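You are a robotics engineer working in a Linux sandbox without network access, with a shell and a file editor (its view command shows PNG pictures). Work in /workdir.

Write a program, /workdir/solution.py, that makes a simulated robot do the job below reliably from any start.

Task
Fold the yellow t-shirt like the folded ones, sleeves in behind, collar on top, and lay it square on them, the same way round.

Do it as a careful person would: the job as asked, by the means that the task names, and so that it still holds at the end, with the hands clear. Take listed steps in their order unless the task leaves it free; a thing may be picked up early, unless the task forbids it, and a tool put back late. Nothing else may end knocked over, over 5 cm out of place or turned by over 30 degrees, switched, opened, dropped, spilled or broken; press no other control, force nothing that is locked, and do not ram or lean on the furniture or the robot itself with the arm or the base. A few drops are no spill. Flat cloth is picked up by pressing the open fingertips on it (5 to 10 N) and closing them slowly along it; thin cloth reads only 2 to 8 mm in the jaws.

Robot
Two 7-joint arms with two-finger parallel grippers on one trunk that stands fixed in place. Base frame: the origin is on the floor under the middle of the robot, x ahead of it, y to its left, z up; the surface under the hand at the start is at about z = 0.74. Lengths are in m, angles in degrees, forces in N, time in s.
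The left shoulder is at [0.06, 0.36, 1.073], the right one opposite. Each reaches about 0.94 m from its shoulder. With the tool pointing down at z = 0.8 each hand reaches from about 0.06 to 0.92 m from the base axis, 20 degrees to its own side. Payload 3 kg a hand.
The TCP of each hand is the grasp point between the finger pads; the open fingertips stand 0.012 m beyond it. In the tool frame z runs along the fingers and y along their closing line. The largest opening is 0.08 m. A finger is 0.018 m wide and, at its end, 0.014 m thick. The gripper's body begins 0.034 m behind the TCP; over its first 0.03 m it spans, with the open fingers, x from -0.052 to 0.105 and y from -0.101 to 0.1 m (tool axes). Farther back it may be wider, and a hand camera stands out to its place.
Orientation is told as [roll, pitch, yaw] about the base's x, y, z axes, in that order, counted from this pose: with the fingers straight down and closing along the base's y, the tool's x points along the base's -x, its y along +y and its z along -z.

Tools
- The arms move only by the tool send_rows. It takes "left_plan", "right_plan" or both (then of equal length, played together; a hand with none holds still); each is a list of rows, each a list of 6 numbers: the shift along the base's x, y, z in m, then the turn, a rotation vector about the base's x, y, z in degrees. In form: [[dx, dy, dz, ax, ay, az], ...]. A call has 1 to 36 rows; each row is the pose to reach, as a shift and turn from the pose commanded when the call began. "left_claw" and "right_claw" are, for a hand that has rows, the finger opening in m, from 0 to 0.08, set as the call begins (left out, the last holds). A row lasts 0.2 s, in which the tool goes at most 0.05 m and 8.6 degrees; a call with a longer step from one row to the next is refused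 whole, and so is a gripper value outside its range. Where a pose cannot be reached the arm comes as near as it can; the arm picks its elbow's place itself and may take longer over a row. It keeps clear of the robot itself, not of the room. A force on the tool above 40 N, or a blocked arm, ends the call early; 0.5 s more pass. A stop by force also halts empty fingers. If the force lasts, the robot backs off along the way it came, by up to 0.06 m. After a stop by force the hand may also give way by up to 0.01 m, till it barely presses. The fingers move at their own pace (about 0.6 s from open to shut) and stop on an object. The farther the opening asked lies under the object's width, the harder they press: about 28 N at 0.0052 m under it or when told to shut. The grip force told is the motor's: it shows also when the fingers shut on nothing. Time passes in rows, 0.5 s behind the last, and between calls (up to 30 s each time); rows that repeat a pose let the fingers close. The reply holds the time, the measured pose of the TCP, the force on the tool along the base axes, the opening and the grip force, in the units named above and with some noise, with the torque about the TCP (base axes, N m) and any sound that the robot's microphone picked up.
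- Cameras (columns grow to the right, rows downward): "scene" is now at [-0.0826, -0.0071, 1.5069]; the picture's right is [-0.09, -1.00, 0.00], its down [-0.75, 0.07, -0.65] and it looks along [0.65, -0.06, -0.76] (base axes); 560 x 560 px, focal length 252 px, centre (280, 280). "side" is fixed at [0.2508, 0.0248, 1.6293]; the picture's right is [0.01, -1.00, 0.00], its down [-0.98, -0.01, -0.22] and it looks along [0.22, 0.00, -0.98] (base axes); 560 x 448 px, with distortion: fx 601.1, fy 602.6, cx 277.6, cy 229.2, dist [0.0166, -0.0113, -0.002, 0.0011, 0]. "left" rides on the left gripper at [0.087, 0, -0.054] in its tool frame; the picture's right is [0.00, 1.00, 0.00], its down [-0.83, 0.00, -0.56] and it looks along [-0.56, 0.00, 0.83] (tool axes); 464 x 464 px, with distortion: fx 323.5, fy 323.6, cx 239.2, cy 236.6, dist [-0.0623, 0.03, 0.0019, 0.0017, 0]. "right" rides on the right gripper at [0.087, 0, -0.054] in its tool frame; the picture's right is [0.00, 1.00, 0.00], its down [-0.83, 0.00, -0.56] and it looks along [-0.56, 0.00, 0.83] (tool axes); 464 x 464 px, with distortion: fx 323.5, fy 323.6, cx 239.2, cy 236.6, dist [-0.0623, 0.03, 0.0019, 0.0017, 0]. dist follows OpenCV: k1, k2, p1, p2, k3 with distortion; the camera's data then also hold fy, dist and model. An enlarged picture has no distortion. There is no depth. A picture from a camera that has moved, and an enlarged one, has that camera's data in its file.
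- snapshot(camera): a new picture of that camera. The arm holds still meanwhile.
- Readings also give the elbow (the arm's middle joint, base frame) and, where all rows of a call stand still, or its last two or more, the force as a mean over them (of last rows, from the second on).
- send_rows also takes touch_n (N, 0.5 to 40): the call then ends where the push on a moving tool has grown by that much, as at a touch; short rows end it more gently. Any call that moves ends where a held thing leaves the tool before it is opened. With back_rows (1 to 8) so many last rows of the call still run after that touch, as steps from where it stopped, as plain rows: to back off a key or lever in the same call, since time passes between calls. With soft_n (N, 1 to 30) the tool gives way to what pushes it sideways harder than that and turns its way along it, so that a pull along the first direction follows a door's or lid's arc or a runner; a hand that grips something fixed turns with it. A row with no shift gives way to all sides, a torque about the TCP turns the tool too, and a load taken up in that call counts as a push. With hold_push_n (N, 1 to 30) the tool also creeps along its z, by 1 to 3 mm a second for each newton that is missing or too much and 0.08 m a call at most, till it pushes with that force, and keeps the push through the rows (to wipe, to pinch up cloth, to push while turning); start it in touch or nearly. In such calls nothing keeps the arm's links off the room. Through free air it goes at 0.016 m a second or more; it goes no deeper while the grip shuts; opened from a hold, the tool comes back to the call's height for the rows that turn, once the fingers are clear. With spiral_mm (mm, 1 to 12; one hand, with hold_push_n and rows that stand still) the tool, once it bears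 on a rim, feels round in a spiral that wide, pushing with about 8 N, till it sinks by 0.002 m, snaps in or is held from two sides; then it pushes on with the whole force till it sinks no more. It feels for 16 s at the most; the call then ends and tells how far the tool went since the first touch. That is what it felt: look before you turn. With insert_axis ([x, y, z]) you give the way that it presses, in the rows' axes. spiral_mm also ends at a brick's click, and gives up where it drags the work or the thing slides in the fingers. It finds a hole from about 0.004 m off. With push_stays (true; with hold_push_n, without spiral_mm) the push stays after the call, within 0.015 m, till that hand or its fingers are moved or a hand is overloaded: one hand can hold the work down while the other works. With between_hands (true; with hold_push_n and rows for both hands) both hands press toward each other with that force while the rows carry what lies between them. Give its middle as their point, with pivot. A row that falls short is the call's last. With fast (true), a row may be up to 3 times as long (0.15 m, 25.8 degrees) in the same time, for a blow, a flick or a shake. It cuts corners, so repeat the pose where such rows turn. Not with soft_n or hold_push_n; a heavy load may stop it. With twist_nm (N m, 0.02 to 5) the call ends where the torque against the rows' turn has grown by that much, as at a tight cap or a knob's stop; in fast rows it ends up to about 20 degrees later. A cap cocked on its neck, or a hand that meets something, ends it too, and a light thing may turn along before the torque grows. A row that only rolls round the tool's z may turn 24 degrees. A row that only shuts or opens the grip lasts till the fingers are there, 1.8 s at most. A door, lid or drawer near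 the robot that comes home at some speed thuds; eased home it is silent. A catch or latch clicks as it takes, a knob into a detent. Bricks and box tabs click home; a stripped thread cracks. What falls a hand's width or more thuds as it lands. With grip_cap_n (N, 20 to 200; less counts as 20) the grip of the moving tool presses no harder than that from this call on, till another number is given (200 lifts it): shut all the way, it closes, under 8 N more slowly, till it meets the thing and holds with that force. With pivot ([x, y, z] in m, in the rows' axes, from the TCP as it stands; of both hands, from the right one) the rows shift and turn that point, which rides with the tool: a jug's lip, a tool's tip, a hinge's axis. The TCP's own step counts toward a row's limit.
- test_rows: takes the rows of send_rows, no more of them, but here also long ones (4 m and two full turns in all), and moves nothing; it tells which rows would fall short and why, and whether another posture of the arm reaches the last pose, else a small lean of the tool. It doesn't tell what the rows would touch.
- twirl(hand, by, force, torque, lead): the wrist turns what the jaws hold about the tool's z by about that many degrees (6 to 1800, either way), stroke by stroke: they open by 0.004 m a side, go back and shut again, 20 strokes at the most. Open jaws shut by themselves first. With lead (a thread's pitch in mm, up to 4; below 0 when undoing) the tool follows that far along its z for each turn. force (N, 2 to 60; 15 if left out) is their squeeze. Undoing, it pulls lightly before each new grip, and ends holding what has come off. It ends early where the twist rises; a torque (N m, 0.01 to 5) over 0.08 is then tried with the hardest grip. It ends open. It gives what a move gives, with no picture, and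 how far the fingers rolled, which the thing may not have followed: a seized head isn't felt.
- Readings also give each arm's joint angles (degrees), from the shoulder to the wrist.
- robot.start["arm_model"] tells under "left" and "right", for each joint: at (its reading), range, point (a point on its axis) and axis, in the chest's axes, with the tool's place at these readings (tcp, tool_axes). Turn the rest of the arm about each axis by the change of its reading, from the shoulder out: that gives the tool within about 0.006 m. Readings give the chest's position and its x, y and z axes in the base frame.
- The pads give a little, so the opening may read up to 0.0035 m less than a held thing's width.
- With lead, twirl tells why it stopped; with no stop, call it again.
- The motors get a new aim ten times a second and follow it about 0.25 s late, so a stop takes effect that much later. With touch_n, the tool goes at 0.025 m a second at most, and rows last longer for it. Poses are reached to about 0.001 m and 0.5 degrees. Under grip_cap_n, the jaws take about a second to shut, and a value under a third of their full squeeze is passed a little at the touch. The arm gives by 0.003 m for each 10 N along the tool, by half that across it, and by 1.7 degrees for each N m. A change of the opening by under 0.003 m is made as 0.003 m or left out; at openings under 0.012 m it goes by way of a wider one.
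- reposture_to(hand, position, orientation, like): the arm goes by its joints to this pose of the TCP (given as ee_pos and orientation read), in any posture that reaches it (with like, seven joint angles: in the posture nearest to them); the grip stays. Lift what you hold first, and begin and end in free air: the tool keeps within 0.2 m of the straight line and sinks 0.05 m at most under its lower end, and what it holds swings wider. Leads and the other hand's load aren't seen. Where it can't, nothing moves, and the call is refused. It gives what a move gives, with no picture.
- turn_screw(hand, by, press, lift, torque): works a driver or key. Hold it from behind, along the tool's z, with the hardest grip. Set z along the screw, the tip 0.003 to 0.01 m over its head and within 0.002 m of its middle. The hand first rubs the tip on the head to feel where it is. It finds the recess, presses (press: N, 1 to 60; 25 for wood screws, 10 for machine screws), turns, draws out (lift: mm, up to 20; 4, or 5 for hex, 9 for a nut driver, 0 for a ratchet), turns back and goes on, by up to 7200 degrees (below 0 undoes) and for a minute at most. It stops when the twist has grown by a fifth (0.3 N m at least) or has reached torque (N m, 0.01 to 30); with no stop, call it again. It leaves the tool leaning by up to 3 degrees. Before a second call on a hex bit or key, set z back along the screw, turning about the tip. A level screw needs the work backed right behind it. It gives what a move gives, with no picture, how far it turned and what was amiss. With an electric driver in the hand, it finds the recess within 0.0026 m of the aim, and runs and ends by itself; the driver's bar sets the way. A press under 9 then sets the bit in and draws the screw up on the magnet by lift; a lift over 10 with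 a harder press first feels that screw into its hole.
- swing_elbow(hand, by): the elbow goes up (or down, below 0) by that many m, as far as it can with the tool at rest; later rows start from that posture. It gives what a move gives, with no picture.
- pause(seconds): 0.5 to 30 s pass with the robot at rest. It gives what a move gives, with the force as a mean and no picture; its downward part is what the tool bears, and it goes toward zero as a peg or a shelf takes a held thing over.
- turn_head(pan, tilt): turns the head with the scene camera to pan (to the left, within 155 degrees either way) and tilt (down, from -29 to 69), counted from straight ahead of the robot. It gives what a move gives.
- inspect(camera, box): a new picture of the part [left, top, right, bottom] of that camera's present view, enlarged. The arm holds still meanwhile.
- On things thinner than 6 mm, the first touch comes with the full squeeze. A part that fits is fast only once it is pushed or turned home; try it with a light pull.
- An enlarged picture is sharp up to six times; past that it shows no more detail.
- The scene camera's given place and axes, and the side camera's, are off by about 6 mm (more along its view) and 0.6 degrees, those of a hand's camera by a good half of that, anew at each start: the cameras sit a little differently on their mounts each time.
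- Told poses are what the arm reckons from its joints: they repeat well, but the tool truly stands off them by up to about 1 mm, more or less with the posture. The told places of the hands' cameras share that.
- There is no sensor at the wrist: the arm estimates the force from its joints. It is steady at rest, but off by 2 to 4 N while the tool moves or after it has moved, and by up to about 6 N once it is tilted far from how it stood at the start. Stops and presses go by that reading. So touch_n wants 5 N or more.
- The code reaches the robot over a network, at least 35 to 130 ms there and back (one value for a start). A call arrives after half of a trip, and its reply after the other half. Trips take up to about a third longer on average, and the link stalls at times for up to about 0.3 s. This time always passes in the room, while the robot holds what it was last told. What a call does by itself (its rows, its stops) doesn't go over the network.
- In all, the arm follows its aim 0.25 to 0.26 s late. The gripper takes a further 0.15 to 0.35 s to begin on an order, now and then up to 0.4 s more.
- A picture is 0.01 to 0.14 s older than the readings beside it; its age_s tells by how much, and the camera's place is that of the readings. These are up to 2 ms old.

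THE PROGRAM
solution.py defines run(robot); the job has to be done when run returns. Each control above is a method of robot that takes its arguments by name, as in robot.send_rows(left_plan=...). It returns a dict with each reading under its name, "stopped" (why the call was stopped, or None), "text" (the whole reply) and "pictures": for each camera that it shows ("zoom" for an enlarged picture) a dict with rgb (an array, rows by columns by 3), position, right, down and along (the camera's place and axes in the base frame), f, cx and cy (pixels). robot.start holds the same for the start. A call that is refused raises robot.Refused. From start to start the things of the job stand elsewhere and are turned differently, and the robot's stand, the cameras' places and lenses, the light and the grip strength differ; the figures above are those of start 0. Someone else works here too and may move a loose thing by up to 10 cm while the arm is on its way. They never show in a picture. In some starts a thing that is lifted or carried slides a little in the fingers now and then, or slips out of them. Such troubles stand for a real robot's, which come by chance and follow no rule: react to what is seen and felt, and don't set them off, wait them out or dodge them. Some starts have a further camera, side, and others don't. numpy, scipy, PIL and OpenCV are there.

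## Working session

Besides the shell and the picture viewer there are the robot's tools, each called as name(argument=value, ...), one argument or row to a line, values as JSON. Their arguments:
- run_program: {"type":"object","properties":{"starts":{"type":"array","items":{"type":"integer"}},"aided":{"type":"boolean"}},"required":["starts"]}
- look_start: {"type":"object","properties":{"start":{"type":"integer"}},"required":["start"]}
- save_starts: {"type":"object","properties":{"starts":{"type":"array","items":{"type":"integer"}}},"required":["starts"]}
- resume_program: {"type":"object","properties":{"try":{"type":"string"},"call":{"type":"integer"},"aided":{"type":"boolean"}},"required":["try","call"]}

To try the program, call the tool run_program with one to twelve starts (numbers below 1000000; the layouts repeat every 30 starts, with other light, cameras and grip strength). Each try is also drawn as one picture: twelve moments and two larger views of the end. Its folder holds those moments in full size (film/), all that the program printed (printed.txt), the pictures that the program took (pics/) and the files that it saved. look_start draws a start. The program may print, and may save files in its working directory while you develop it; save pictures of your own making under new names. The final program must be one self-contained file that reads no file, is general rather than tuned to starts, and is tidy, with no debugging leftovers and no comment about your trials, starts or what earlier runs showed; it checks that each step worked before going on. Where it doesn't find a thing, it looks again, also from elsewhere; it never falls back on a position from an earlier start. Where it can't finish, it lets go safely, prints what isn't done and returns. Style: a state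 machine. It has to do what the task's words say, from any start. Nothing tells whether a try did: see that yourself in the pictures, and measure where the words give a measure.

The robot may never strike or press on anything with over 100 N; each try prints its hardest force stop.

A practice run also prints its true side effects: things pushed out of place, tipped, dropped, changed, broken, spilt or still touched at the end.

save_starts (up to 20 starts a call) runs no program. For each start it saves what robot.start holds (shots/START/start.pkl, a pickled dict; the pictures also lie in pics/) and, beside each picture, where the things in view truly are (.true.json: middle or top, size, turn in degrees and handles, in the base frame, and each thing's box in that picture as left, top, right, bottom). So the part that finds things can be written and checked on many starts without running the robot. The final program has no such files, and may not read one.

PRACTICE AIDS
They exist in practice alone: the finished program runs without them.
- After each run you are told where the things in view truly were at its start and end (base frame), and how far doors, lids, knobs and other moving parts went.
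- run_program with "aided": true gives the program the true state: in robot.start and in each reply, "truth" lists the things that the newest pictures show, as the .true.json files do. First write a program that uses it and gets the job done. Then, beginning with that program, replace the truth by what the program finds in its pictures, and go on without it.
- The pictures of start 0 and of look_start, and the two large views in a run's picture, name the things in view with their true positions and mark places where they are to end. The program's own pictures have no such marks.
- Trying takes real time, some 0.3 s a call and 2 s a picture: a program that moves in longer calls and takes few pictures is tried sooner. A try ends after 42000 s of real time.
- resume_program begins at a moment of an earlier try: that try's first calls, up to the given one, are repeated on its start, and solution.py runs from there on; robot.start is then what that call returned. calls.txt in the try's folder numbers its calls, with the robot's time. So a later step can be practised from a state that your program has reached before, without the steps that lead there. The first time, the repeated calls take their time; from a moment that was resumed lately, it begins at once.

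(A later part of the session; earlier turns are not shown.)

```bash
cd /workdir; python3 - <<'E'
import pickle,json,numpy as np
for i in range(40):
    s=pickle.load(open(f'shots/{i}/start.pkl','rb'))
    t=json.load(open(f'shots/{i}/pics/000_scene.true.json'))
    print(i,list(s['pictures']),s['left_ee_pos'],s['right_ee_pos'],s['head pan, tilt'],s['chest position'], s['pictures']['scene']['f'],s['pictures']['scene']['rgb'].shape)
    for th in t['things']:
        print('    ',{k:v for k,v in th.items() if k not in('box','corners','lies_open','tilt')})
E
```

```text
0 ['scene', 'right', 'left', 'side'] [0.531, 0.218, 0.9809] [0.572, -0.2154, 1.0161] [-5.0, 49.1] [0.0001, -0.0001, 1.0728] 251.5 (560, 560, 3)
     {'name': 'yellow t-shirt', 'centre': [0.536, -0.012, 0.742], 'top_z': 0.748, 'own_corners': [[0.277, -0.13, 0.742], [0.341, 0.196, 0.742], [0.698, 0.213, 0.743], [0.6, -0.282, 0.743]], 'neck': [0.735, -0.051, 0.742]}
     {'name': 'folded white t-shirt', 'centre': [0.462, -0.406, 0.771], 'size': [0.189, 0.229, 0.021], 'yaw': -108.0, 'foot_top_z': [0.761, 0.782]}
     {'name': 'folded red t-shirt', 'centre': [0.471, -0.405, 0.75], 'size': [0.189, 0.229, 0.021], 'yaw': -110.0, 'foot_top_z': [0.738, 0.762]}
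1 ['scene', 'right', 'left', 'side'] [0.4793, 0.1908, 1.0037] [0.5129, -0.2109, 1.0334] [4.6, 52.2] [0.0, 0.0, 1.0731] 217.7 (560, 560, 3)
     {'name': 'yellow t-shirt', 'centre': [0.541, 0.019, 0.742], 'top_z': 0.749, 'own_corners': [[0.317, -0.157, 0.742], [0.303, 0.175, 0.742], [0.645, 0.276, 0.743], [0.667, -0.228, 0.743]], 'neck': [0.744, 0.028, 0.742]}
     {'name': 'folded white t-shirt', 'centre': [0.465, -0.525, 0.771], 'size': [0.189, 0.229, 0.021], 'yaw': -57.0, 'foot_top_z': [0.761, 0.782]}
     {'name': 'folded red t-shirt', 'centre': [0.47, -0.52, 0.75], 'size': [0.189, 0.229, 0.021], 'yaw': -60.0, 'foot_top_z': [0.738, 0.762]}
2 ['scene', 'right', 'left', 'side'] [0.6019, 0.2081, 0.983] [0.4981, -0.232, 0.9941] [-6.7, 49.9] [-0.0001, 0.0, 1.0729] 254.2 (560, 560, 3)
     {'name': 'yellow t-shirt', 'centre': [0.563, -0.078, 0.742], 'top_z': 0.748, 'own_corners': [[0.335, -0.248, 0.742], [0.329, 0.084, 0.742], [0.674, 0.176, 0.743], [0.682, -0.328, 0.743]], 'neck': [0.766, -0.074, 0.742]}
     {'name': 'folded white t-shirt', 'centre': [0.464, -0.439, 0.771], 'size': [0.189, 0.229, 0.021], 'yaw': -81.0, 'foot_top_z': [0.761, 0.782]}
     {'name': 'folded red t-shirt', 'centre': [0.475, -0.427, 0.75], 'size': [0.189, 0.229, 0.021], 'yaw': -83.0, 'foot_top_z': [0.738, 0.762]}
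3 ['scene', 'right', 'left', 'side'] [0.5554, 0.2262, 1.0039] [0.5147, -0.3387, 1.0818] [-11.1, 62.0] [-0.0001, -0.0001, 1.073] 244.5 (560, 560, 3)
     {'name': 'yellow t-shirt', 'centre': [0.562, -0.081, 0.742], 'top_z': 0.748, 'own_corners': [[0.357, -0.28, 0.742], [0.309, 0.05, 0.742], [0.639, 0.186, 0.743], [0.713, -0.314, 0.743]], 'neck': [0.763, -0.051, 0.742]}
     {'name': 'folded white t-shirt', 'centre': [0.558, -0.566, 0.771], 'size': [0.189, 0.229, 0.021], 'yaw': -108.0, 'foot_top_z': [0.761, 0.782]}
     {'name': 'folded red t-shirt', 'centre': [0.568, -0.564, 0.75], 'size': [0.189, 0.229, 0.021], 'yaw': -110.0, 'foot_top_z': [0.738, 0.762]}
4 ['scene', 'right', 'left', 'side'] [0.6137, 0.1932, 1.0425] [0.5459, -0.2056, 1.0744] [1.5, 53.5] [0.0, -0.0002, 1.0731] 287.1 (560, 560, 3)
     {'name': 'yellow t-shirt', 'centre': [0.538, -0.033, 0.742], 'top_z': 0.748, 'own_corners': [[0.324, -0.222, 0.742], [0.291, 0.11, 0.742], [0.628, 0.229, 0.743], [0.677, -0.273, 0.743]], 'neck': [0.74, -0.013, 0.742]}
     {'name': 'folded white t-shirt', 'centre': [0.496, -0.503, 0.771], 'size': [0.189, 0.229, 0.021], 'yaw': -117.0, 'foot_top_z': [0.761, 0.782]}
     {'name': 'folded red t-shirt', 'centre': [0.505, -0.499, 0.75], 'size': [0.189, 0.229, 0.021], 'yaw': -119.0, 'foot_top_z': [0.738, 0.762]}
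5 ['scene', 'right', 'left', 'side'] [0.5605, 0.244, 0.9858] [0.5336, -0.1353, 1.0489] [-9.6, 58.8] [-0.0001, 0.0, 1.073] 263.5 (560, 560, 3)
     {'name': 'yellow t-shirt', 'centre': [0.508, -0.012, 0.742], 'top_z': 0.748, 'own_corners': [[0.256, -0.145, 0.742], [0.301, 0.185, 0.742], [0.656, 0.223, 0.743], [0.588, -0.277, 0.743]], 'neck': [0.709, -0.039, 0.742]}
     {'name': 'folded white t-shirt', 'centre': [0.454, -0.436, 0.771], 'size': [0.189, 0.229, 0.021], 'yaw': -79.0, 'foot_top_z': [0.761, 0.782]}
     {'name': 'folded red t-shirt', 'centre': [0.465, -0.423, 0.75], 'size': [0.189, 0.229, 0.021], 'yaw': -82.0, 'foot_top_z': [0.738, 0.762]}
6 ['scene', 'right', 'left', 'side'] [0.5912, 0.2378, 1.0187] [0.5744, -0.2047, 1.0249] [3.9, 55.7] [-0.0, 0.0001, 1.0731] 255.2 (560, 560, 3)
     {'name': 'yellow t-shirt', 'centre': [0.515, -0.051, 0.742], 'top_z': 0.748, 'own_corners': [[0.303, -0.242, 0.742], [0.267, 0.089, 0.742], [0.601, 0.212, 0.743], [0.657, -0.289, 0.743]], 'neck': [0.717, -0.029, 0.742]}
     {'name': 'folded white t-shirt', 'centre': [0.462, -0.502, 0.771], 'size': [0.189, 0.229, 0.021], 'yaw': -62.0, 'foot_top_z': [0.761, 0.782]}
     {'name': 'folded red t-shirt', 'centre': [0.469, -0.497, 0.75], 'size': [0.189, 0.229, 0.021], 'yaw': -65.0, 'foot_top_z': [0.738, 0.762]}
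7 ['scene', 'right', 'left', 'side'] [0.5275, 0.2043, 1.042] [0.5355, -0.2887, 0.9765] [2.7, 50.2] [-0.0, 0.0001, 1.0729] 277.2 (560, 560, 3)
     {'name': 'yellow t-shirt', 'centre': [0.546, -0.055, 0.742], 'top_z': 0.748, 'own_corners': [[0.317, -0.225, 0.742], [0.312, 0.108, 0.742], [0.657, 0.199, 0.743], [0.665, -0.305, 0.743]], 'neck': [0.749, -0.052, 0.742]}
     {'name': 'folded white t-shirt', 'centre': [0.418, -0.55, 0.771], 'size': [0.189, 0.229, 0.021], 'yaw': -74.0, 'foot_top_z': [0.761, 0.782]}
     {'name': 'folded red t-shirt', 'centre': [0.427, -0.539, 0.75], 'size': [0.189, 0.229, 0.021], 'yaw': -77.0, 'foot_top_z': [0.738, 0.762]}
8 ['scene', 'right', 'left', 'side'] [0.6201, 0.2301, 1.0736] [0.4962, -0.269, 1.0284] [-7.8, 59.6] [0.0001, 0.0, 1.073] 268.1 (560, 560, 3)
     {'name': 'yellow t-shirt', 'centre': [0.536, -0.117, 0.742], 'top_z': 0.748, 'own_corners': [[0.329, -0.313, 0.742], [0.284, 0.017, 0.742], [0.616, 0.149, 0.743], [0.684, -0.352, 0.743]], 'neck': [0.737, -0.09, 0.742]}
     {'name': 'folded white t-shirt', 'centre': [0.462, -0.554, 0.771], 'size': [0.189, 0.229, 0.021], 'yaw': -104.0, 'foot_top_z': [0.761, 0.782]}
     {'name': 'folded red t-shirt', 'centre': [0.472, -0.555, 0.75], 'size': [0.189, 0.229, 0.021], 'yaw': -106.0, 'foot_top_z': [0.738, 0.762]}
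9 ['scene', 'right', 'left', 'side'] [0.6, 0.2412, 0.9744] [0.5483, -0.2374, 1.0259] [3.9, 55.6] [-0.0, 0.0002, 1.0731] 269.7 (560, 560, 3)
     {'name': 'yellow t-shirt', 'centre': [0.549, 0.029, 0.742], 'top_z': 0.75, 'own_corners': [[0.356, -0.182, 0.742], [0.288, 0.144, 0.742], [0.61, 0.299, 0.743], [0.71, -0.194, 0.742]], 'neck': [0.748, 0.07, 0.742]}
     {'name': 'folded white t-shirt', 'centre': [0.528, -0.529, 0.771], 'size': [0.189, 0.229, 0.021], 'yaw': -85.0, 'foot_top_z': [0.761, 0.782]}
     {'name': 'folded red t-shirt', 'centre': [0.54, -0.521, 0.75], 'size': [0.189, 0.229, 0.021], 'yaw': -87.0, 'foot_top_z': [0.738, 0.762]}
10 ['scene', 'right', 'left', 'side'] [0.4805, 0.2451, 1.0483] [0.4909, -0.2177, 1.052] [-8.1, 52.6] [0.0, 0.0001, 1.0732] 219.3 (560, 560, 3)
     {'name': 'yellow t-shirt', 'centre': [0.543, -0.038, 0.742], 'top_z': 0.748, 'own_corners': [[0.287, -0.163, 0.742], [0.343, 0.166, 0.742], [0.699, 0.191, 0.743], [0.613, -0.306, 0.743]], 'neck': [0.743, -0.072, 0.742]}
     {'name': 'folded white t-shirt', 'centre': [0.457, -0.482, 0.771], 'size': [0.189, 0.229, 0.021], 'yaw': -66.0, 'foot_top_z': [0.761, 0.782]}
     {'name': 'folded red t-shirt', 'centre': [0.465, -0.475, 0.75], 'size': [0.189, 0.229, 0.021], 'yaw': -69.0, 'foot_top_z': [0.738, 0.762]}
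11 ['scene', 'right', 'left', 'side'] [0.6311, 0.1841, 0.9782] [0.5868, -0.3271, 0.9895] [-5.9, 54.6] [-0.0001, -0.0001, 1.0729] 244.5 (560, 560, 3)
     {'name': 'yellow t-shirt', 'centre': [0.549, -0.114, 0.742], 'top_z': 0.748, 'own_corners': [[0.311, -0.27, 0.742], [0.325, 0.062, 0.742], [0.675, 0.133, 0.743], [0.653, -0.371, 0.743]], 'neck': [0.752, -0.123, 0.742]}
     {'name': 'folded white t-shirt', 'centre': [0.487, -0.548, 0.771], 'size': [0.189, 0.229, 0.021], 'yaw': -103.0, 'foot_top_z': [0.761, 0.782]}
     {'name': 'folded red t-shirt', 'centre': [0.497, -0.549, 0.75], 'size': [0.189, 0.229, 0.021], 'yaw': -106.0, 'foot_top_z': [0.738, 0.762]}
12 ['scene', 'right', 'left', 'side'] [0.5093, 0.2986, 0.9834] [0.5682, -0.2476, 1.0054] [8.3, 53.5] [0.0, -0.0, 1.0731] 211.5 (560, 560, 3)
     {'name': 'yellow t-shirt', 'centre': [0.566, 0.069, 0.742], 'top_z': 0.748, 'own_corners': [[0.313, -0.062, 0.742], [0.361, 0.268, 0.742], [0.716, 0.302, 0.743], [0.643, -0.197, 0.743]], 'neck': [0.767, 0.04, 0.742]}
     {'name': 'folded white t-shirt', 'centre': [0.543, -0.372, 0.771], 'size': [0.189, 0.229, 0.021], 'yaw': -61.0, 'foot_top_z': [0.761, 0.782]}
     {'name': 'folded red t-shirt', 'centre': [0.55, -0.368, 0.75], 'size': [0.189, 0.229, 0.021], 'yaw': -64.0, 'foot_top_z': [0.738, 0.762]}
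13 ['scene', 'right', 'left', 'side'] [0.6126, 0.1655, 1.0286] [0.5825, -0.2871, 1.0241] [-3.9, 54.6] [0.0, -0.0001, 1.0731] 281.3 (560, 560, 3)
     {'name': 'yellow t-shirt', 'centre': [0.561, -0.004, 0.742], 'top_z': 0.748, 'own_corners': [[0.336, -0.179, 0.742], [0.324, 0.154, 0.742], [0.667, 0.253, 0.743], [0.685, -0.252, 0.743]], 'neck': [0.764, 0.004, 0.742]}
     {'name': 'folded white t-shirt', 'centre': [0.448, -0.564, 0.771], 'size': [0.189, 0.229, 0.021], 'yaw': -67.0, 'foot_top_z': [0.761, 0.782]}
     {'name': 'folded red t-shirt', 'centre': [0.455, -0.557, 0.75], 'size': [0.189, 0.229, 0.021], 'yaw': -69.0, 'foot_top_z': [0.738, 0.762]}
14 ['scene', 'right', 'left', 'side'] [0.5382, 0.2132, 1.0317] [0.5449, -0.3142, 1.0199] [-8.5, 50.1] [-0.0001, 0.0, 1.0728] 287.4 (560, 560, 3)
     {'name': 'yellow t-shirt', 'centre': [0.489, -0.097, 0.742], 'top_z': 0.748, 'own_corners': [[0.25, -0.252, 0.742], [0.266, 0.08, 0.742], [0.616, 0.149, 0.743], [0.591, -0.355, 0.743]], 'neck': [0.692, -0.107, 0.742]}
     {'name': 'folded white t-shirt', 'centre': [0.441, -0.578, 0.771], 'size': [0.189, 0.229, 0.021], 'yaw': -105.0, 'foot_top_z': [0.761, 0.782]}
     {'name': 'folded red t-shirt', 'centre': [0.45, -0.577, 0.75], 'size': [0.189, 0.229, 0.021], 'yaw': -108.0, 'foot_top_z': [0.738, 0.762]}
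15 ['scene', 'right', 'left', 'side'] [0.529, 0.1747, 1.0126] [0.5515, -0.1948, 1.0226] [-0.9, 50.8] [0.0, -0.0001, 1.073] 251.9 (560, 560, 3)
     {'name': 'yellow t-shirt', 'centre': [0.531, -0.028, 0.742], 'top_z': 0.748, 'own_corners': [[0.294, -0.186, 0.742], [0.305, 0.146, 0.742], [0.655, 0.22, 0.743], [0.637, -0.284, 0.743]], 'neck': [0.734, -0.035, 0.742]}
     {'name': 'folded white t-shirt', 'centre': [0.451, -0.521, 0.771], 'size': [0.189, 0.229, 0.021], 'yaw': -73.0, 'foot_top_z': [0.761, 0.782]}
     {'name': 'folded red t-shirt', 'centre': [0.46, -0.509, 0.75], 'size': [0.189, 0.229, 0.021], 'yaw': -76.0, 'foot_top_z': [0.738, 0.762]}
16 ['scene', 'right', 'left', 'side'] [0.5249, 0.2026, 0.9735] [0.6204, -0.2181, 1.0359] [-7.0, 49.5] [0.0001, 0.0001, 1.073] 286.5 (560, 560, 3)
     {'name': 'yellow t-shirt', 'centre': [0.528, -0.042, 0.742], 'top_z': 0.748, 'own_corners': [[0.332, -0.249, 0.742], [0.269, 0.078, 0.742], [0.593, 0.228, 0.742], [0.689, -0.268, 0.743]], 'neck': [0.727, -0.003, 0.742]}
     {'name': 'folded white t-shirt', 'centre': [0.495, -0.558, 0.771], 'size': [0.189, 0.229, 0.021], 'yaw': -81.0, 'foot_top_z': [0.761, 0.782]}
17 ['scene', 'right', 'left', 'side'] [0.5026, 0.2486, 1.0384] [0.602, -0.3135, 1.0085] [-12.9, 56.5] [-0.0, -0.0001, 1.0731] 240.5 (560, 560, 3)
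     {'name': 'yellow t-shirt', 'centre': [0.532, -0.066, 0.742], 'top_z': 0.75, 'own_corners': [[0.311, -0.246, 0.742], [0.291, 0.087, 0.742], [0.63, 0.193, 0.742], [0.662, -0.31, 0.743]], 'neck': [0.735, -0.053, 0.742]}
     {'name': 'folded white t-shirt', 'centre': [0.554, -0.437, 0.771], 'size': [0.189, 0.229, 0.021], 'yaw': -97.0, 'foot_top_z': [0.761, 0.782]}
     {'name': 'folded red t-shirt', 'centre': [0.564, -0.44, 0.75], 'size': [0.189, 0.229, 0.021], 'yaw': -99.0, 'foot_top_z': [0.738, 0.762]}
18 ['scene', 'right', 'left', 'side'] [0.5728, 0.1735, 1.0701] [0.5436, -0.275, 0.9868] [5.1, 42.6] [-0.0, 0.0001, 1.073] 231.3 (560, 560, 3)
     {'name': 'yellow t-shirt', 'centre': [0.562, 0.027, 0.742], 'top_z': 0.748, 'own_corners': [[0.32, -0.123, 0.742], [0.343, 0.209, 0.742], [0.694, 0.271, 0.743], [0.659, -0.233, 0.743]], 'neck': [0.764, 0.013, 0.742]}
     {'name': 'folded white t-shirt', 'centre': [0.463, -0.47, 0.771], 'size': [0.189, 0.229, 0.021], 'yaw': -74.0, 'foot_top_z': [0.761, 0.782]}
     {'name': 'folded red t-shirt', 'centre': [0.473, -0.458, 0.75], 'size': [0.189, 0.229, 0.021], 'yaw': -77.0, 'foot_top_z': [0.738, 0.762]}
19 ['scene', 'right', 'left', 'side'] [0.6445, 0.16, 1.0014] [0.4696, -0.2641, 1.0055] [-11.4, 54.6] [-0.0001, 0.0001, 1.0732] 258.4 (560, 560, 3)
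     {'name': 'yellow t-shirt', 'centre': [0.568, -0.042, 0.742], 'top_z': 0.749, 'own_corners': [[0.345, -0.219, 0.742], [0.329, 0.114, 0.742], [0.671, 0.216, 0.743], [0.695, -0.288, 0.743]], 'neck': [0.771, -0.032, 0.742]}
     {'name': 'folded white t-shirt', 'centre': [0.471, -0.521, 0.771], 'size': [0.189, 0.229, 0.021], 'yaw': -78.0, 'foot_top_z': [0.761, 0.782]}
     {'name': 'folded red t-shirt', 'centre': [0.482, -0.509, 0.75], 'size': [0.189, 0.229, 0.021], 'yaw': -81.0, 'foot_top_z': [0.738, 0.762]}
20 ['scene', 'right', 'left', 'side'] [0.5697, 0.1058, 1.0766] [0.5036, -0.285, 1.0298] [10.3, 62.6] [0.0002, -0.0, 1.0729] 224.5 (560, 560, 3)
     {'name': 'yellow t-shirt', 'centre': [0.492, -0.006, 0.742], 'top_z': 0.748, 'own_corners': [[0.269, -0.185, 0.742], [0.252, 0.148, 0.742], [0.594, 0.251, 0.743], [0.62, -0.253, 0.743]], 'neck': [0.695, 0.004, 0.742]}
     {'name': 'folded white t-shirt', 'centre': [0.529, -0.578, 0.771], 'size': [0.189, 0.229, 0.021], 'yaw': -116.0, 'foot_top_z': [0.761, 0.782]}
     {'name': 'folded red t-shirt', 'centre': [0.537, -0.574, 0.75], 'size': [0.189, 0.229, 0.021], 'yaw': -119.0, 'foot_top_z': [0.738, 0.762]}
21 ['scene', 'right', 'left', 'side'] [0.5766, 0.3072, 1.0452] [0.59, -0.141, 1.0594] [5.8, 54.8] [-0.0001, 0.0001, 1.0727] 252.9 (560, 560, 3)
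     {'name': 'yellow t-shirt', 'centre': [0.563, 0.103, 0.742], 'top_z': 0.748, 'own_corners': [[0.358, -0.096, 0.742], [0.31, 0.234, 0.742], [0.64, 0.369, 0.743], [0.713, -0.13, 0.743]], 'neck': [0.764, 0.133, 0.742]}
     {'name': 'folded white t-shirt', 'centre': [0.485, -0.323, 0.771], 'size': [0.189, 0.229, 0.021], 'yaw': -92.0, 'foot_top_z': [0.761, 0.782]}
     {'name': 'folded red t-shirt', 'centre': [0.495, -0.321, 0.75], 'size': [0.189, 0.229, 0.021], 'yaw': -94.0, 'foot_top_z': [0.738, 0.762]}
22 ['scene', 'right', 'left', 'side'] [0.6295, 0.2427, 1.0803] [0.5008, -0.1787, 1.0457] [9.2, 59.4] [0.0001, 0.0002, 1.0731] 208.6 (560, 560, 3)
     {'name': 'yellow t-shirt', 'centre': [0.539, 0.004, 0.742], 'top_z': 0.748, 'own_corners': [[0.284, -0.124, 0.742], [0.336, 0.205, 0.742], [0.692, 0.235, 0.743], [0.613, -0.263, 0.743]], 'neck': [0.739, -0.028, 0.742]}
     {'name': 'folded white t-shirt', 'centre': [0.533, -0.457, 0.771], 'size': [0.189, 0.229, 0.021], 'yaw': -80.0, 'foot_top_z': [0.761, 0.782]}
     {'name': 'folded red t-shirt', 'centre': [0.544, -0.445, 0.75], 'size': [0.189, 0.229, 0.021], 'yaw': -82.0, 'foot_top_z': [0.738, 0.762]}
23 ['scene', 'right', 'left', 'side'] [0.6474, 0.2292, 1.0396] [0.4957, -0.2613, 1.038] [3.2, 50.9] [0.0, -0.0001, 1.073] 258.9 (560, 560, 3)
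     {'name': 'yellow t-shirt', 'centre': [0.567, -0.033, 0.742], 'top_z': 0.749, 'own_corners': [[0.37, -0.239, 0.742], [0.309, 0.089, 0.742], [0.634, 0.236, 0.743], [0.726, -0.26, 0.743]], 'neck': [0.766, 0.004, 0.742]}
     {'name': 'folded white t-shirt', 'centre': [0.401, -0.39, 0.771], 'size': [0.189, 0.229, 0.021], 'yaw': -96.0, 'foot_top_z': [0.761, 0.782]}
     {'name': 'folded red t-shirt', 'centre': [0.411, -0.393, 0.75], 'size': [0.189, 0.229, 0.021], 'yaw': -99.0, 'foot_top_z': [0.738, 0.762]}
24 ['scene', 'right', 'left', 'side'] [0.6406, 0.2628, 1.0137] [0.6805, -0.1576, 1.0715] [14.0, 59.2] [-0.0, -0.0001, 1.0731] 260.2 (560, 560, 3)
     {'name': 'yellow t-shirt', 'centre': [0.584, 0.066, 0.742], 'top_z': 0.748, 'own_corners': [[0.418, -0.166, 0.742], [0.311, 0.149, 0.742], [0.611, 0.342, 0.743], [0.774, -0.136, 0.743]], 'neck': [0.776, 0.131, 0.742]}
     {'name': 'folded white t-shirt', 'centre': [0.488, -0.419, 0.771], 'size': [0.189, 0.229, 0.021], 'yaw': -115.0, 'foot_top_z': [0.761, 0.782]}
25 ['scene', 'right', 'left', 'side'] [0.6146, 0.194, 1.0735] [0.5988, -0.2795, 0.9968] [-3.2, 51.7] [-0.0001, -0.0, 1.0731] 226.2 (560, 560, 3)
     {'name': 'yellow t-shirt', 'centre': [0.57, 0.039, 0.742], 'top_z': 0.748, 'own_corners': [[0.419, -0.203, 0.742], [0.292, 0.105, 0.742], [0.58, 0.316, 0.743], [0.772, -0.151, 0.743]], 'neck': [0.757, 0.116, 0.742]}
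     {'name': 'folded white t-shirt', 'centre': [0.499, -0.508, 0.771], 'size': [0.189, 0.229, 0.021], 'yaw': -77.0, 'foot_top_z': [0.761, 0.782]}
     {'name': 'folded red t-shirt', 'centre': [0.51, -0.496, 0.75], 'size': [0.189, 0.229, 0.021], 'yaw': -80.0, 'foot_top_z': [0.738, 0.762]}
26 ['scene', 'right', 'left', 'side'] [0.5899, 0.2731, 0.9867] [0.6348, -0.2919, 0.9766] [10.7, 46.9] [0.0001, 0.0002, 1.0732] 265.1 (560, 560, 3)
     {'name': 'yellow t-shirt', 'centre': [0.556, -0.01, 0.742], 'top_z': 0.75, 'own_corners': [[0.388, -0.24, 0.742], [0.284, 0.076, 0.742], [0.584, 0.264, 0.741], [0.743, -0.214, 0.742]], 'neck': [0.749, 0.053, 0.742]}
     {'name': 'folded white t-shirt', 'centre': [0.545, -0.472, 0.771], 'size': [0.189, 0.229, 0.021], 'yaw': -117.0, 'foot_top_z': [0.761, 0.782]}
     {'name': 'folded red t-shirt', 'centre': [0.554, -0.468, 0.75], 'size': [0.189, 0.229, 0.021], 'yaw': -119.0, 'foot_top_z': [0.738, 0.762]}
     {'name': 'linen basket', 'centre': [0.835, -0.62, 0.785], 'size': [0.3, 0.17, 0.09], 'yaw': -82.0, 'foot_top_z': [0.74, 0.83]}
27 ['scene', 'right', 'left', 'side'] [0.576, 0.3495, 1.0793] [0.5093, -0.2036, 1.0479] [-10.6, 56.3] [-0.0001, 0.0, 1.0729] 230.4 (560, 560, 3)
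     {'name': 'yellow t-shirt', 'centre': [0.574, -0.011, 0.742], 'top_z': 0.748, 'own_corners': [[0.366, -0.206, 0.742], [0.323, 0.124, 0.742], [0.656, 0.254, 0.743], [0.72, -0.247, 0.743]], 'neck': [0.775, 0.015, 0.742]}
     {'name': 'folded white t-shirt', 'centre': [0.577, -0.48, 0.771], 'size': [0.189, 0.229, 0.021], 'yaw': -79.0, 'foot_top_z': [0.761, 0.782]}
     {'name': 'folded red t-shirt', 'centre': [0.588, -0.468, 0.75], 'size': [0.189, 0.229, 0.021], 'yaw': -82.0, 'foot_top_z': [0.738, 0.762]}
28 ['scene', 'right', 'left', 'side'] [0.5445, 0.2566, 0.9806] [0.5938, -0.278, 1.0269] [4.9, 60.1] [-0.0001, -0.0001, 1.0726] 263.2 (560, 560, 3)
     {'name': 'yellow t-shirt', 'centre': [0.546, 0.044, 0.742], 'top_z': 0.748, 'own_corners': [[0.288, -0.077, 0.742], [0.349, 0.25, 0.742], [0.705, 0.271, 0.743], [0.613, -0.225, 0.743]], 'neck': [0.745, 0.007, 0.742]}
     {'name': 'folded white t-shirt', 'centre': [0.493, -0.438, 0.771], 'size': [0.189, 0.229, 0.021], 'yaw': -113.0, 'foot_top_z': [0.761, 0.782]}
     {'name': 'folded red t-shirt', 'centre': [0.502, -0.434, 0.75], 'size': [0.189, 0.229, 0.021], 'yaw': -115.0, 'foot_top_z': [0.738, 0.762]}
29 ['scene', 'right', 'left', 'side'] [0.6155, 0.1824, 1.0653] [0.6075, -0.2907, 1.0326] [1.6, 61.2] [-0.0, -0.0001, 1.0731] 245.0 (560, 560, 3)
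     {'name': 'yellow t-shirt', 'centre': [0.54, -0.05, 0.742], 'top_z': 0.748, 'own_corners': [[0.361, -0.272, 0.742], [0.272, 0.049, 0.742], [0.584, 0.224, 0.743], [0.718, -0.263, 0.743]], 'neck': [0.735, 0.004, 0.742]}
     {'name': 'folded white t-shirt', 'centre': [0.553, -0.597, 0.771], 'size': [0.189, 0.229, 0.021], 'yaw': -64.0, 'foot_top_z': [0.761, 0.782]}
     {'name': 'folded red t-shirt', 'centre': [0.56, -0.592, 0.75], 'size': [0.189, 0.229, 0.021], 'yaw': -67.0, 'foot_top_z': [0.738, 0.762]}
30 ['scene', 'right', 'left', 'side'] [0.4628, 0.259, 0.9725] [0.4948, -0.1705, 1.0337] [-8.8, 53.6] [-0.0001, 0.0001, 1.0731] 213.0 (560, 560, 3)
     {'name': 'yellow t-shirt', 'centre': [0.536, -0.012, 0.742], 'top_z': 0.748, 'own_corners': [[0.277, -0.131, 0.742], [0.341, 0.196, 0.742], [0.698, 0.213, 0.743], [0.6, -0.282, 0.743]], 'neck': [0.735, -0.052, 0.742]}
     {'name': 'folded white t-shirt', 'centre': [0.461, -0.406, 0.771], 'size': [0.189, 0.229, 0.021], 'yaw': -108.0, 'foot_top_z': [0.761, 0.782]}
     {'name': 'folded red t-shirt', 'centre': [0.471, -0.405, 0.75], 'size': [0.189, 0.229, 0.021], 'yaw': -110.0, 'foot_top_z': [0.738, 0.762]}
31 ['scene', 'right', 'left', 'side'] [0.6566, 0.2097, 1.058] [0.5752, -0.2049, 1.0472] [-2.7, 51.1] [0.0002, -0.0, 1.073] 236.9 (560, 560, 3)
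     {'name': 'yellow t-shirt', 'centre': [0.541, 0.019, 0.742], 'top_z': 0.749, 'own_corners': [[0.317, -0.157, 0.742], [0.302, 0.176, 0.742], [0.645, 0.277, 0.743], [0.667, -0.228, 0.743]], 'neck': [0.744, 0.028, 0.742]}
     {'name': 'folded white t-shirt', 'centre': [0.465, -0.525, 0.771], 'size': [0.189, 0.229, 0.021], 'yaw': -57.0, 'foot_top_z': [0.761, 0.782]}
     {'name': 'folded red t-shirt', 'centre': [0.47, -0.52, 0.75], 'size': [0.189, 0.229, 0.021], 'yaw': -60.0, 'foot_top_z': [0.738, 0.762]}
32 ['scene', 'right', 'left', 'side'] [0.566, 0.1203, 1.0278] [0.5629, -0.3451, 1.0249] [-4.0, 50.4] [-0.0003, 0.0, 1.0729] 209.7 (560, 560, 3)
     {'name': 'yellow t-shirt', 'centre': [0.563, -0.078, 0.742], 'top_z': 0.748, 'own_corners': [[0.335, -0.248, 0.742], [0.329, 0.085, 0.742], [0.673, 0.177, 0.743], [0.682, -0.328, 0.743]], 'neck': [0.766, -0.074, 0.742]}
     {'name': 'folded white t-shirt', 'centre': [0.464, -0.439, 0.771], 'size': [0.189, 0.229, 0.021], 'yaw': -81.0, 'foot_top_z': [0.761, 0.782]}
     {'name': 'folded red t-shirt', 'centre': [0.475, -0.427, 0.75], 'size': [0.189, 0.229, 0.021], 'yaw': -83.0, 'foot_top_z': [0.738, 0.762]}
33 ['scene', 'right', 'left', 'side'] [0.5424, 0.1507, 1.0102] [0.4826, -0.2209, 1.0584] [-4.0, 51.4] [-0.0001, -0.0002, 1.0729] 221.4 (560, 560, 3)
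     {'name': 'yellow t-shirt', 'centre': [0.562, -0.081, 0.742], 'top_z': 0.748, 'own_corners': [[0.357, -0.28, 0.742], [0.309, 0.05, 0.742], [0.639, 0.186, 0.743], [0.713, -0.314, 0.743]], 'neck': [0.763, -0.051, 0.742]}
34 ['scene', 'right', 'left', 'side'] [0.4986, 0.2498, 1.0633] [0.604, -0.2747, 1.0589] [5.5, 55.8] [-0.0001, 0.0, 1.0729] 260.4 (560, 560, 3)
     {'name': 'yellow t-shirt', 'centre': [0.538, -0.033, 0.742], 'top_z': 0.748, 'own_corners': [[0.324, -0.222, 0.742], [0.291, 0.11, 0.742], [0.628, 0.229, 0.743], [0.677, -0.273, 0.743]], 'neck': [0.74, -0.013, 0.742]}
     {'name': 'folded white t-shirt', 'centre': [0.496, -0.503, 0.771], 'size': [0.189, 0.229, 0.021], 'yaw': -117.0, 'foot_top_z': [0.761, 0.782]}
     {'name': 'folded red t-shirt', 'centre': [0.505, -0.499, 0.75], 'size': [0.189, 0.229, 0.021], 'yaw': -119.0, 'foot_top_z': [0.738, 0.762]}
35 ['scene', 'right', 'left', 'side'] [0.5835, 0.3175, 0.9863] [0.5166, -0.1616, 1.0141] [-11.2, 54.8] [0.0001, 0.0001, 1.073] 269.9 (560, 560, 3)
     {'name': 'yellow t-shirt', 'centre': [0.508, -0.012, 0.742], 'top_z': 0.748, 'own_corners': [[0.256, -0.145, 0.742], [0.301, 0.185, 0.742], [0.656, 0.223, 0.743], [0.588, -0.277, 0.743]], 'neck': [0.709, -0.039, 0.742]}
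     {'name': 'folded white t-shirt', 'centre': [0.454, -0.435, 0.771], 'size': [0.189, 0.229, 0.021], 'yaw': -79.0, 'foot_top_z': [0.761, 0.782]}
     {'name': 'folded red t-shirt', 'centre': [0.465, -0.423, 0.75], 'size': [0.189, 0.229, 0.021], 'yaw': -82.0, 'foot_top_z': [0.738, 0.762]}
36 ['scene', 'right', 'left', 'side'] [0.6207, 0.1845, 0.9844] [0.5031, -0.2085, 1.072] [-10.6, 51.8] [-0.0, 0.0001, 1.0727] 209.6 (560, 560, 3)
     {'name': 'yellow t-shirt', 'centre': [0.515, -0.051, 0.742], 'top_z': 0.748, 'own_corners': [[0.303, -0.242, 0.742], [0.267, 0.089, 0.742], [0.601, 0.212, 0.743], [0.657, -0.289, 0.743]], 'neck': [0.717, -0.029, 0.742]}
     {'name': 'folded white t-shirt', 'centre': [0.462, -0.502, 0.771], 'size': [0.189, 0.229, 0.021], 'yaw': -62.0, 'foot_top_z': [0.761, 0.782]}
     {'name': 'folded red t-shirt', 'centre': [0.469, -0.497, 0.75], 'size': [0.189, 0.229, 0.021], 'yaw': -65.0, 'foot_top_z': [0.738, 0.762]}
37 ['scene', 'right', 'left', 'side'] [0.5855, 0.2897, 0.9869] [0.5041, -0.1843, 1.0731] [-0.8, 48.5] [-0.0001, -0.0001, 1.0731] 250.5 (560, 560, 3)
     {'name': 'yellow t-shirt', 'centre': [0.546, -0.055, 0.742], 'top_z': 0.748, 'own_corners': [[0.317, -0.225, 0.742], [0.312, 0.108, 0.742], [0.657, 0.199, 0.743], [0.665, -0.305, 0.743]], 'neck': [0.749, -0.052, 0.742]}
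38 ['scene', 'right', 'left', 'side'] [0.5515, 0.1945, 1.0654] [0.566, -0.3416, 0.9816] [-11.5, 50.5] [0.0, 0.0001, 1.0731] 225.2 (560, 560, 3)
     {'name': 'yellow t-shirt', 'centre': [0.536, -0.117, 0.742], 'top_z': 0.748, 'own_corners': [[0.329, -0.313, 0.742], [0.284, 0.017, 0.742], [0.616, 0.149, 0.743], [0.684, -0.352, 0.743]], 'neck': [0.737, -0.09, 0.742]}
     {'name': 'folded white t-shirt', 'centre': [0.462, -0.554, 0.771], 'size': [0.189, 0.229, 0.021], 'yaw': -104.0, 'foot_top_z': [0.761, 0.782]}
     {'name': 'folded red t-shirt', 'centre': [0.472, -0.555, 0.75], 'size': [0.189, 0.229, 0.021], 'yaw': -106.0, 'foot_top_z': [0.738, 0.762]}
39 ['scene', 'right', 'left', 'side'] [0.5743, 0.1918, 0.9786] [0.4825, -0.2744, 0.9729] [12.3, 60.3] [0.0, 0.0001, 1.073] 264.7 (560, 560, 3)
     {'name': 'yellow t-shirt', 'centre': [0.549, 0.029, 0.742], 'top_z': 0.75, 'own_corners': [[0.356, -0.182, 0.742], [0.288, 0.144, 0.742], [0.61, 0.299, 0.743], [0.71, -0.194, 0.742]], 'neck': [0.748, 0.07, 0.742]}
     {'name': 'folded white t-shirt', 'centre': [0.528, -0.529, 0.771], 'size': [0.189, 0.229, 0.021], 'yaw': -85.0, 'foot_top_z': [0.761, 0.782]}
     {'name': 'folded red t-shirt', 'centre': [0.54, -0.521, 0.75], 'size': [0.189, 0.229, 0.021], 'yaw': -87.0, 'foot_top_z': [0.738, 0.762]}
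```

```bash
cd /workdir; python3 -c "import mujoco; print(mujoco.__version__)"; python3 - <<'E'
import pickle,json,numpy as np,cv2
for part in range(2):
    ims=[]
    for i in range(part*15,part*15+15):
        s=pickle.load(open(f'shots/{i}/start.pkl','rb'))
        im=s['pictures']['scene']['rgb'][60:460,80:520].copy()
        im=cv2.resize(im,(396,360))
        cv2.putText(im,str(i),(5,25),0,0.9,(255,0,0),2)
        ims.append(im)
    M=np.vstack([np.hstack(ims[r*5:r*5+5]) for r in range(3)])
    cv2.imwrite(f'pics/m{part}.png',M[...,::-1])
E
```

```text
3.10.0
```

View /workdir/pics/m0.png

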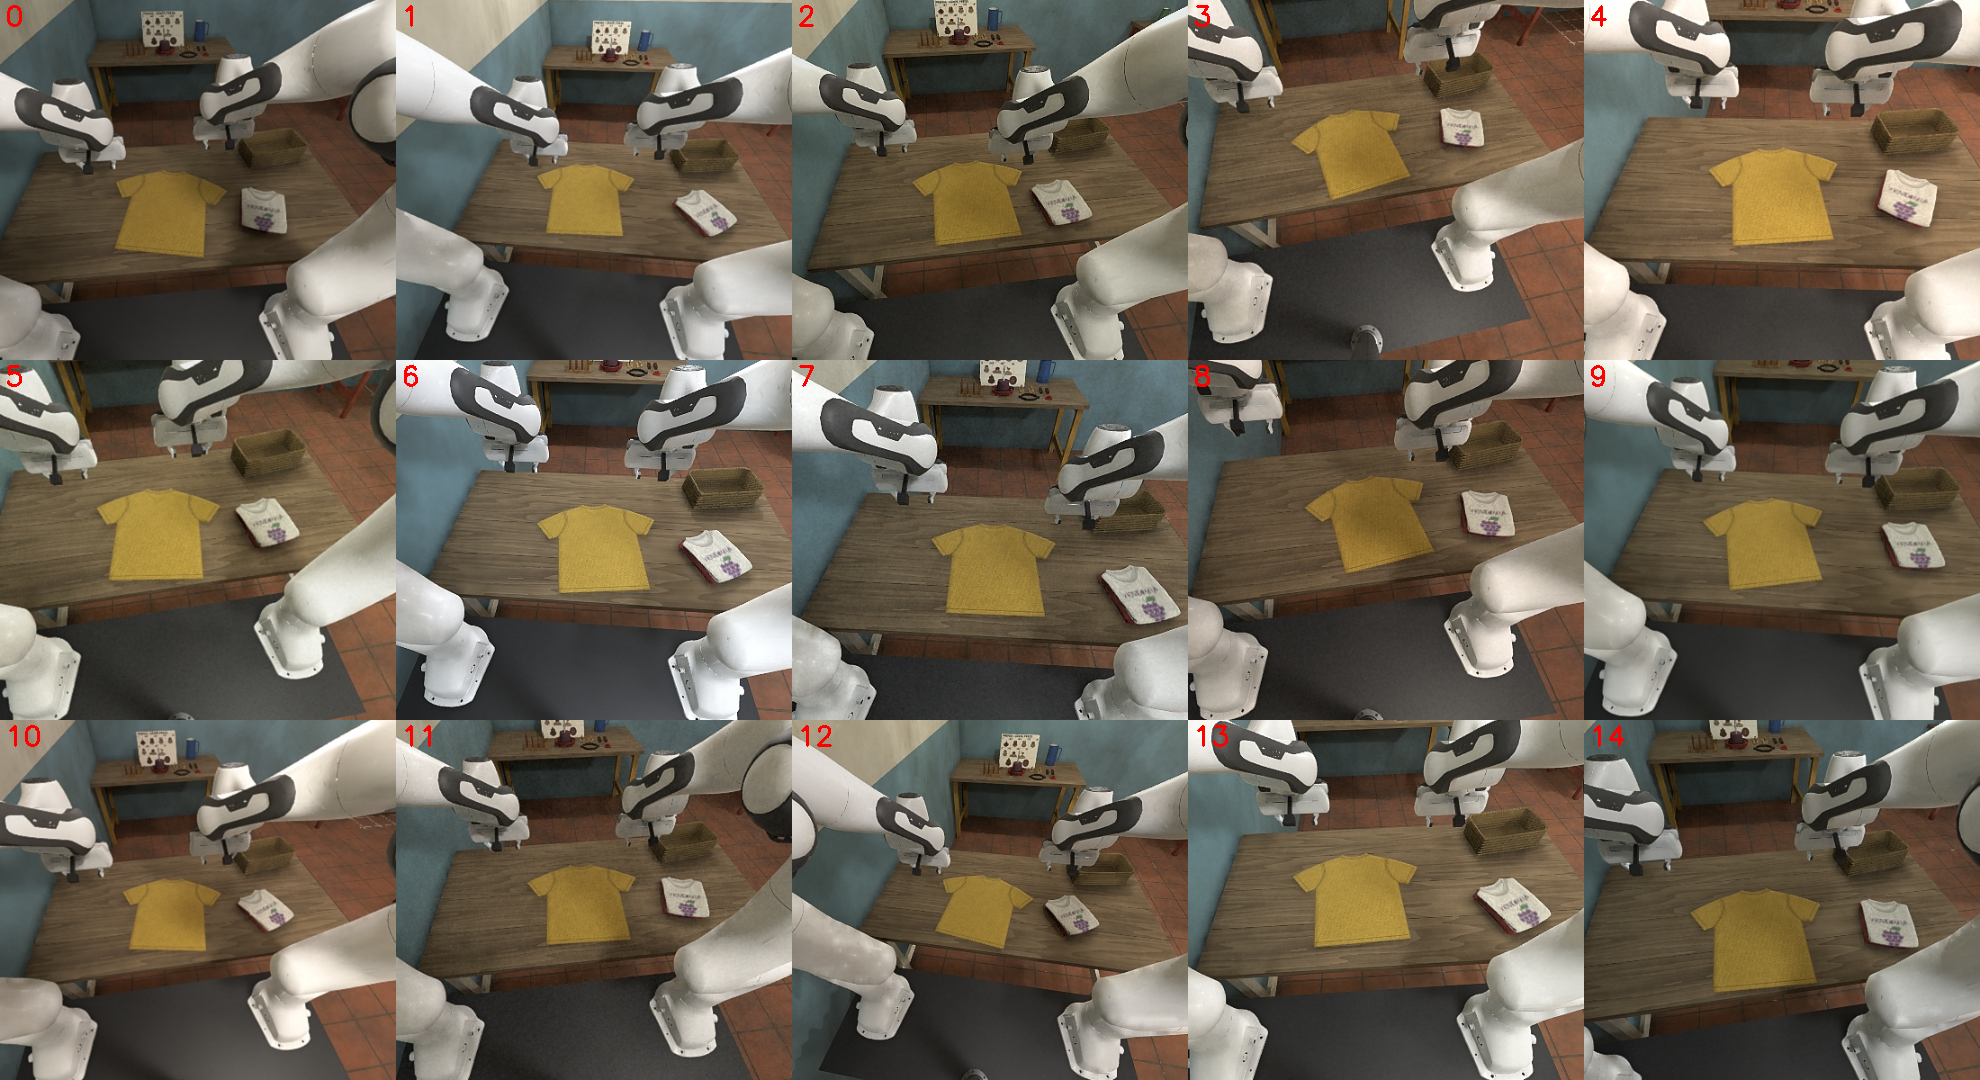

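View /workdir/pics/m1.png

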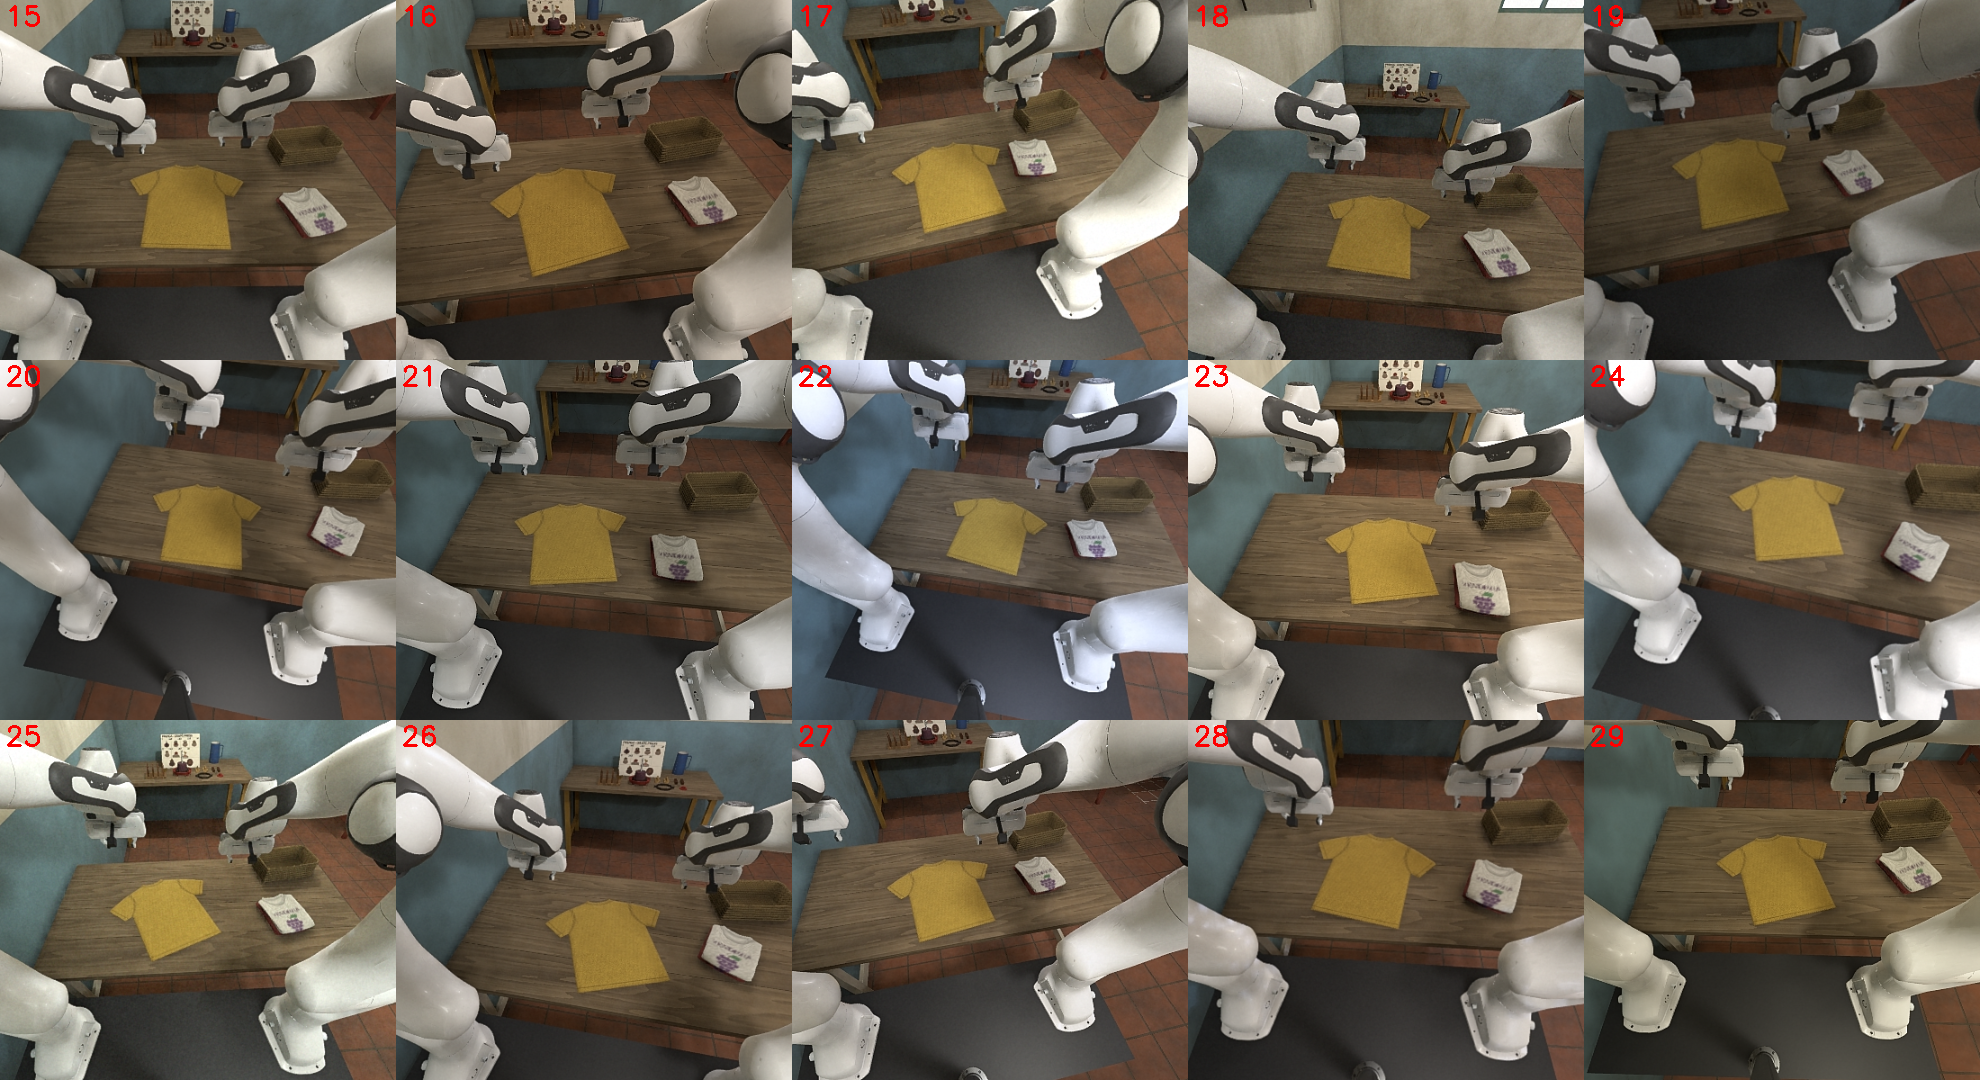

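```bash
mkdir -p /workdir/dev; cd /workdir; cat > dev/util.py <<'E'
import pickle,json,numpy as np,cv2
def project(p,P):
    P=np.asarray(P,float)-np.asarray(p['position'])
    z=P@np.asarray(p['along']); x=P@np.asarray(p['right'])/z; y=P@np.asarray(p['down'])/z
    if p.get('dist') is not None:
        k1,k2,p1,p2,k3=p['dist']; r=x*x+y*y; g=1+r*(k1+r*(k2+r*k3))
        x,y=x*g+2*p1*x*y+p2*(r+2*x*x), y*g+p1*(r+2*y*y)+2*p2*x*y
    u=p['cx']+p['f']*x; v=p['cy']+p.get('fy',p['f'])*y
    return np.where(z>0.01,u,-1e4),np.where(z>0.01,v,-1e4)
def top(p,z,x0,x1,y0,y1,res=0.001):
    xs=np.arange(x1,x0,-res); ys=np.arange(y1,y0,-res)
    X,Y=np.meshgrid(xs,ys,indexing='ij')
    u,v=project(p,np.dstack([X,Y,np.full_like(X,z)]))
    return cv2.remap(p['rgb'],u.astype('f4'),v.astype('f4'),cv2.INTER_CUBIC)
def load(i): return pickle.load(open(f'/workdir/shots/{i}/start.pkl','rb'))
def truth(i,c='scene'): return {t['name']:t for t in json.load(open(f'/workdir/shots/{i}/pics/000_{c}.true.json'))['things']}
def loadpic(path):
    p=json.load(open(path[:-4]+'.json')); p['rgb']=cv2.imread(path)[...,::-1].copy(); return p
E
python3 - <<'E'
import sys; sys.path.insert(0,'dev')
from util import *
for i in (21,):
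    s=load(i); t=truth(i)
    im=top(s['pictures']['side'],0.744,0.2,0.85,-0.5,0.45,0.0007)
    cv2.imwrite('pics/t.png',im[...,::-1])
for i in range(30):
    t=truth(i)['yellow t-shirt']; c=np.array(t['own_corners'])[:,:2]; n=np.array(t['neck'][:2]); h=(c[0]+c[1])/2
    u=(n-h)/np.linalg.norm(n-h); v=np.array([-u[1],u[0]])
    if i<4: print(np.round((np.vstack([c,n,t['centre'][:2]])-h)@np.array([u,v]).T,3).tolist())
    print(i,round(np.degrees(np.arctan2(u[1],u[0]))),end='; ')
E
cat shots/21/pics/000_right.true.json
```

```text
[[0.0, -0.166], [-0.0, 0.166], [0.347, 0.252], [0.346, -0.253], [0.434, 0.0], [0.231, -0.0]]
0 -11; [[-0.0, -0.166], [0.0, 0.166], [0.346, 0.252], [0.346, -0.252], [0.434, 0.0], [0.231, -0.0]]
1 3; [[-0.0, -0.166], [0.0, 0.166], [0.347, 0.252], [0.345, -0.252], [0.434, -0.0], [0.231, -0.0]]
2 1; [[-0.001, -0.167], [0.001, 0.167], [0.347, 0.253], [0.347, -0.253], [0.435, -0.0], [0.232, -0.0]]
3 8; 4 6; 5 -8; 6 6; 7 1; 8 8; 9 12; 10 -10; 11 -3; 12 -8; 13 2; 14 -3; 15 -2; 16 11; 17 3; 18 -4; 19 3; 20 3; 21 8; 22 -9; 23 10; 24 19; 25 22; 26 18; 27 7; 28 -11; 29 15; {"time_s": 0.0, "things": [{"name": "yellow t-shirt", "centre": [0.563, 0.103, 0.742], "corners": [[0.31, 0.234, 0.742], [0.358, -0.096, 0.742], [0.713, -0.13, 0.743], [0.64, 0.369, 0.743]], "top_z": 0.748, "own_corners": [[0.358, -0.096, 0.742], [0.31, 0.234, 0.742], [0.64, 0.369, 0.743], [0.713, -0.13, 0.743]], "lies_open": 1.0, "neck": [0.764, 0.133, 0.742], "box": [242, -5, 483, 254]}, {"name": "folded white t-shirt", "centre": [0.485, -0.323, 0.771], "size": [0.189, 0.229, 0.021], "yaw": -92.0, "tilt": 0, "foot_top_z": [0.761, 0.782], "box": [-1, -4, 151, 131]}, {"name": "folded red t-shirt", "centre": [0.495, -0.321, 0.75], "size": [0.189, 0.229, 0.021], "yaw": -94.0, "tilt": 0, "foot_top_z":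 [0.738, 0.762], "box": [36, -4, 158, 132]}]}
```

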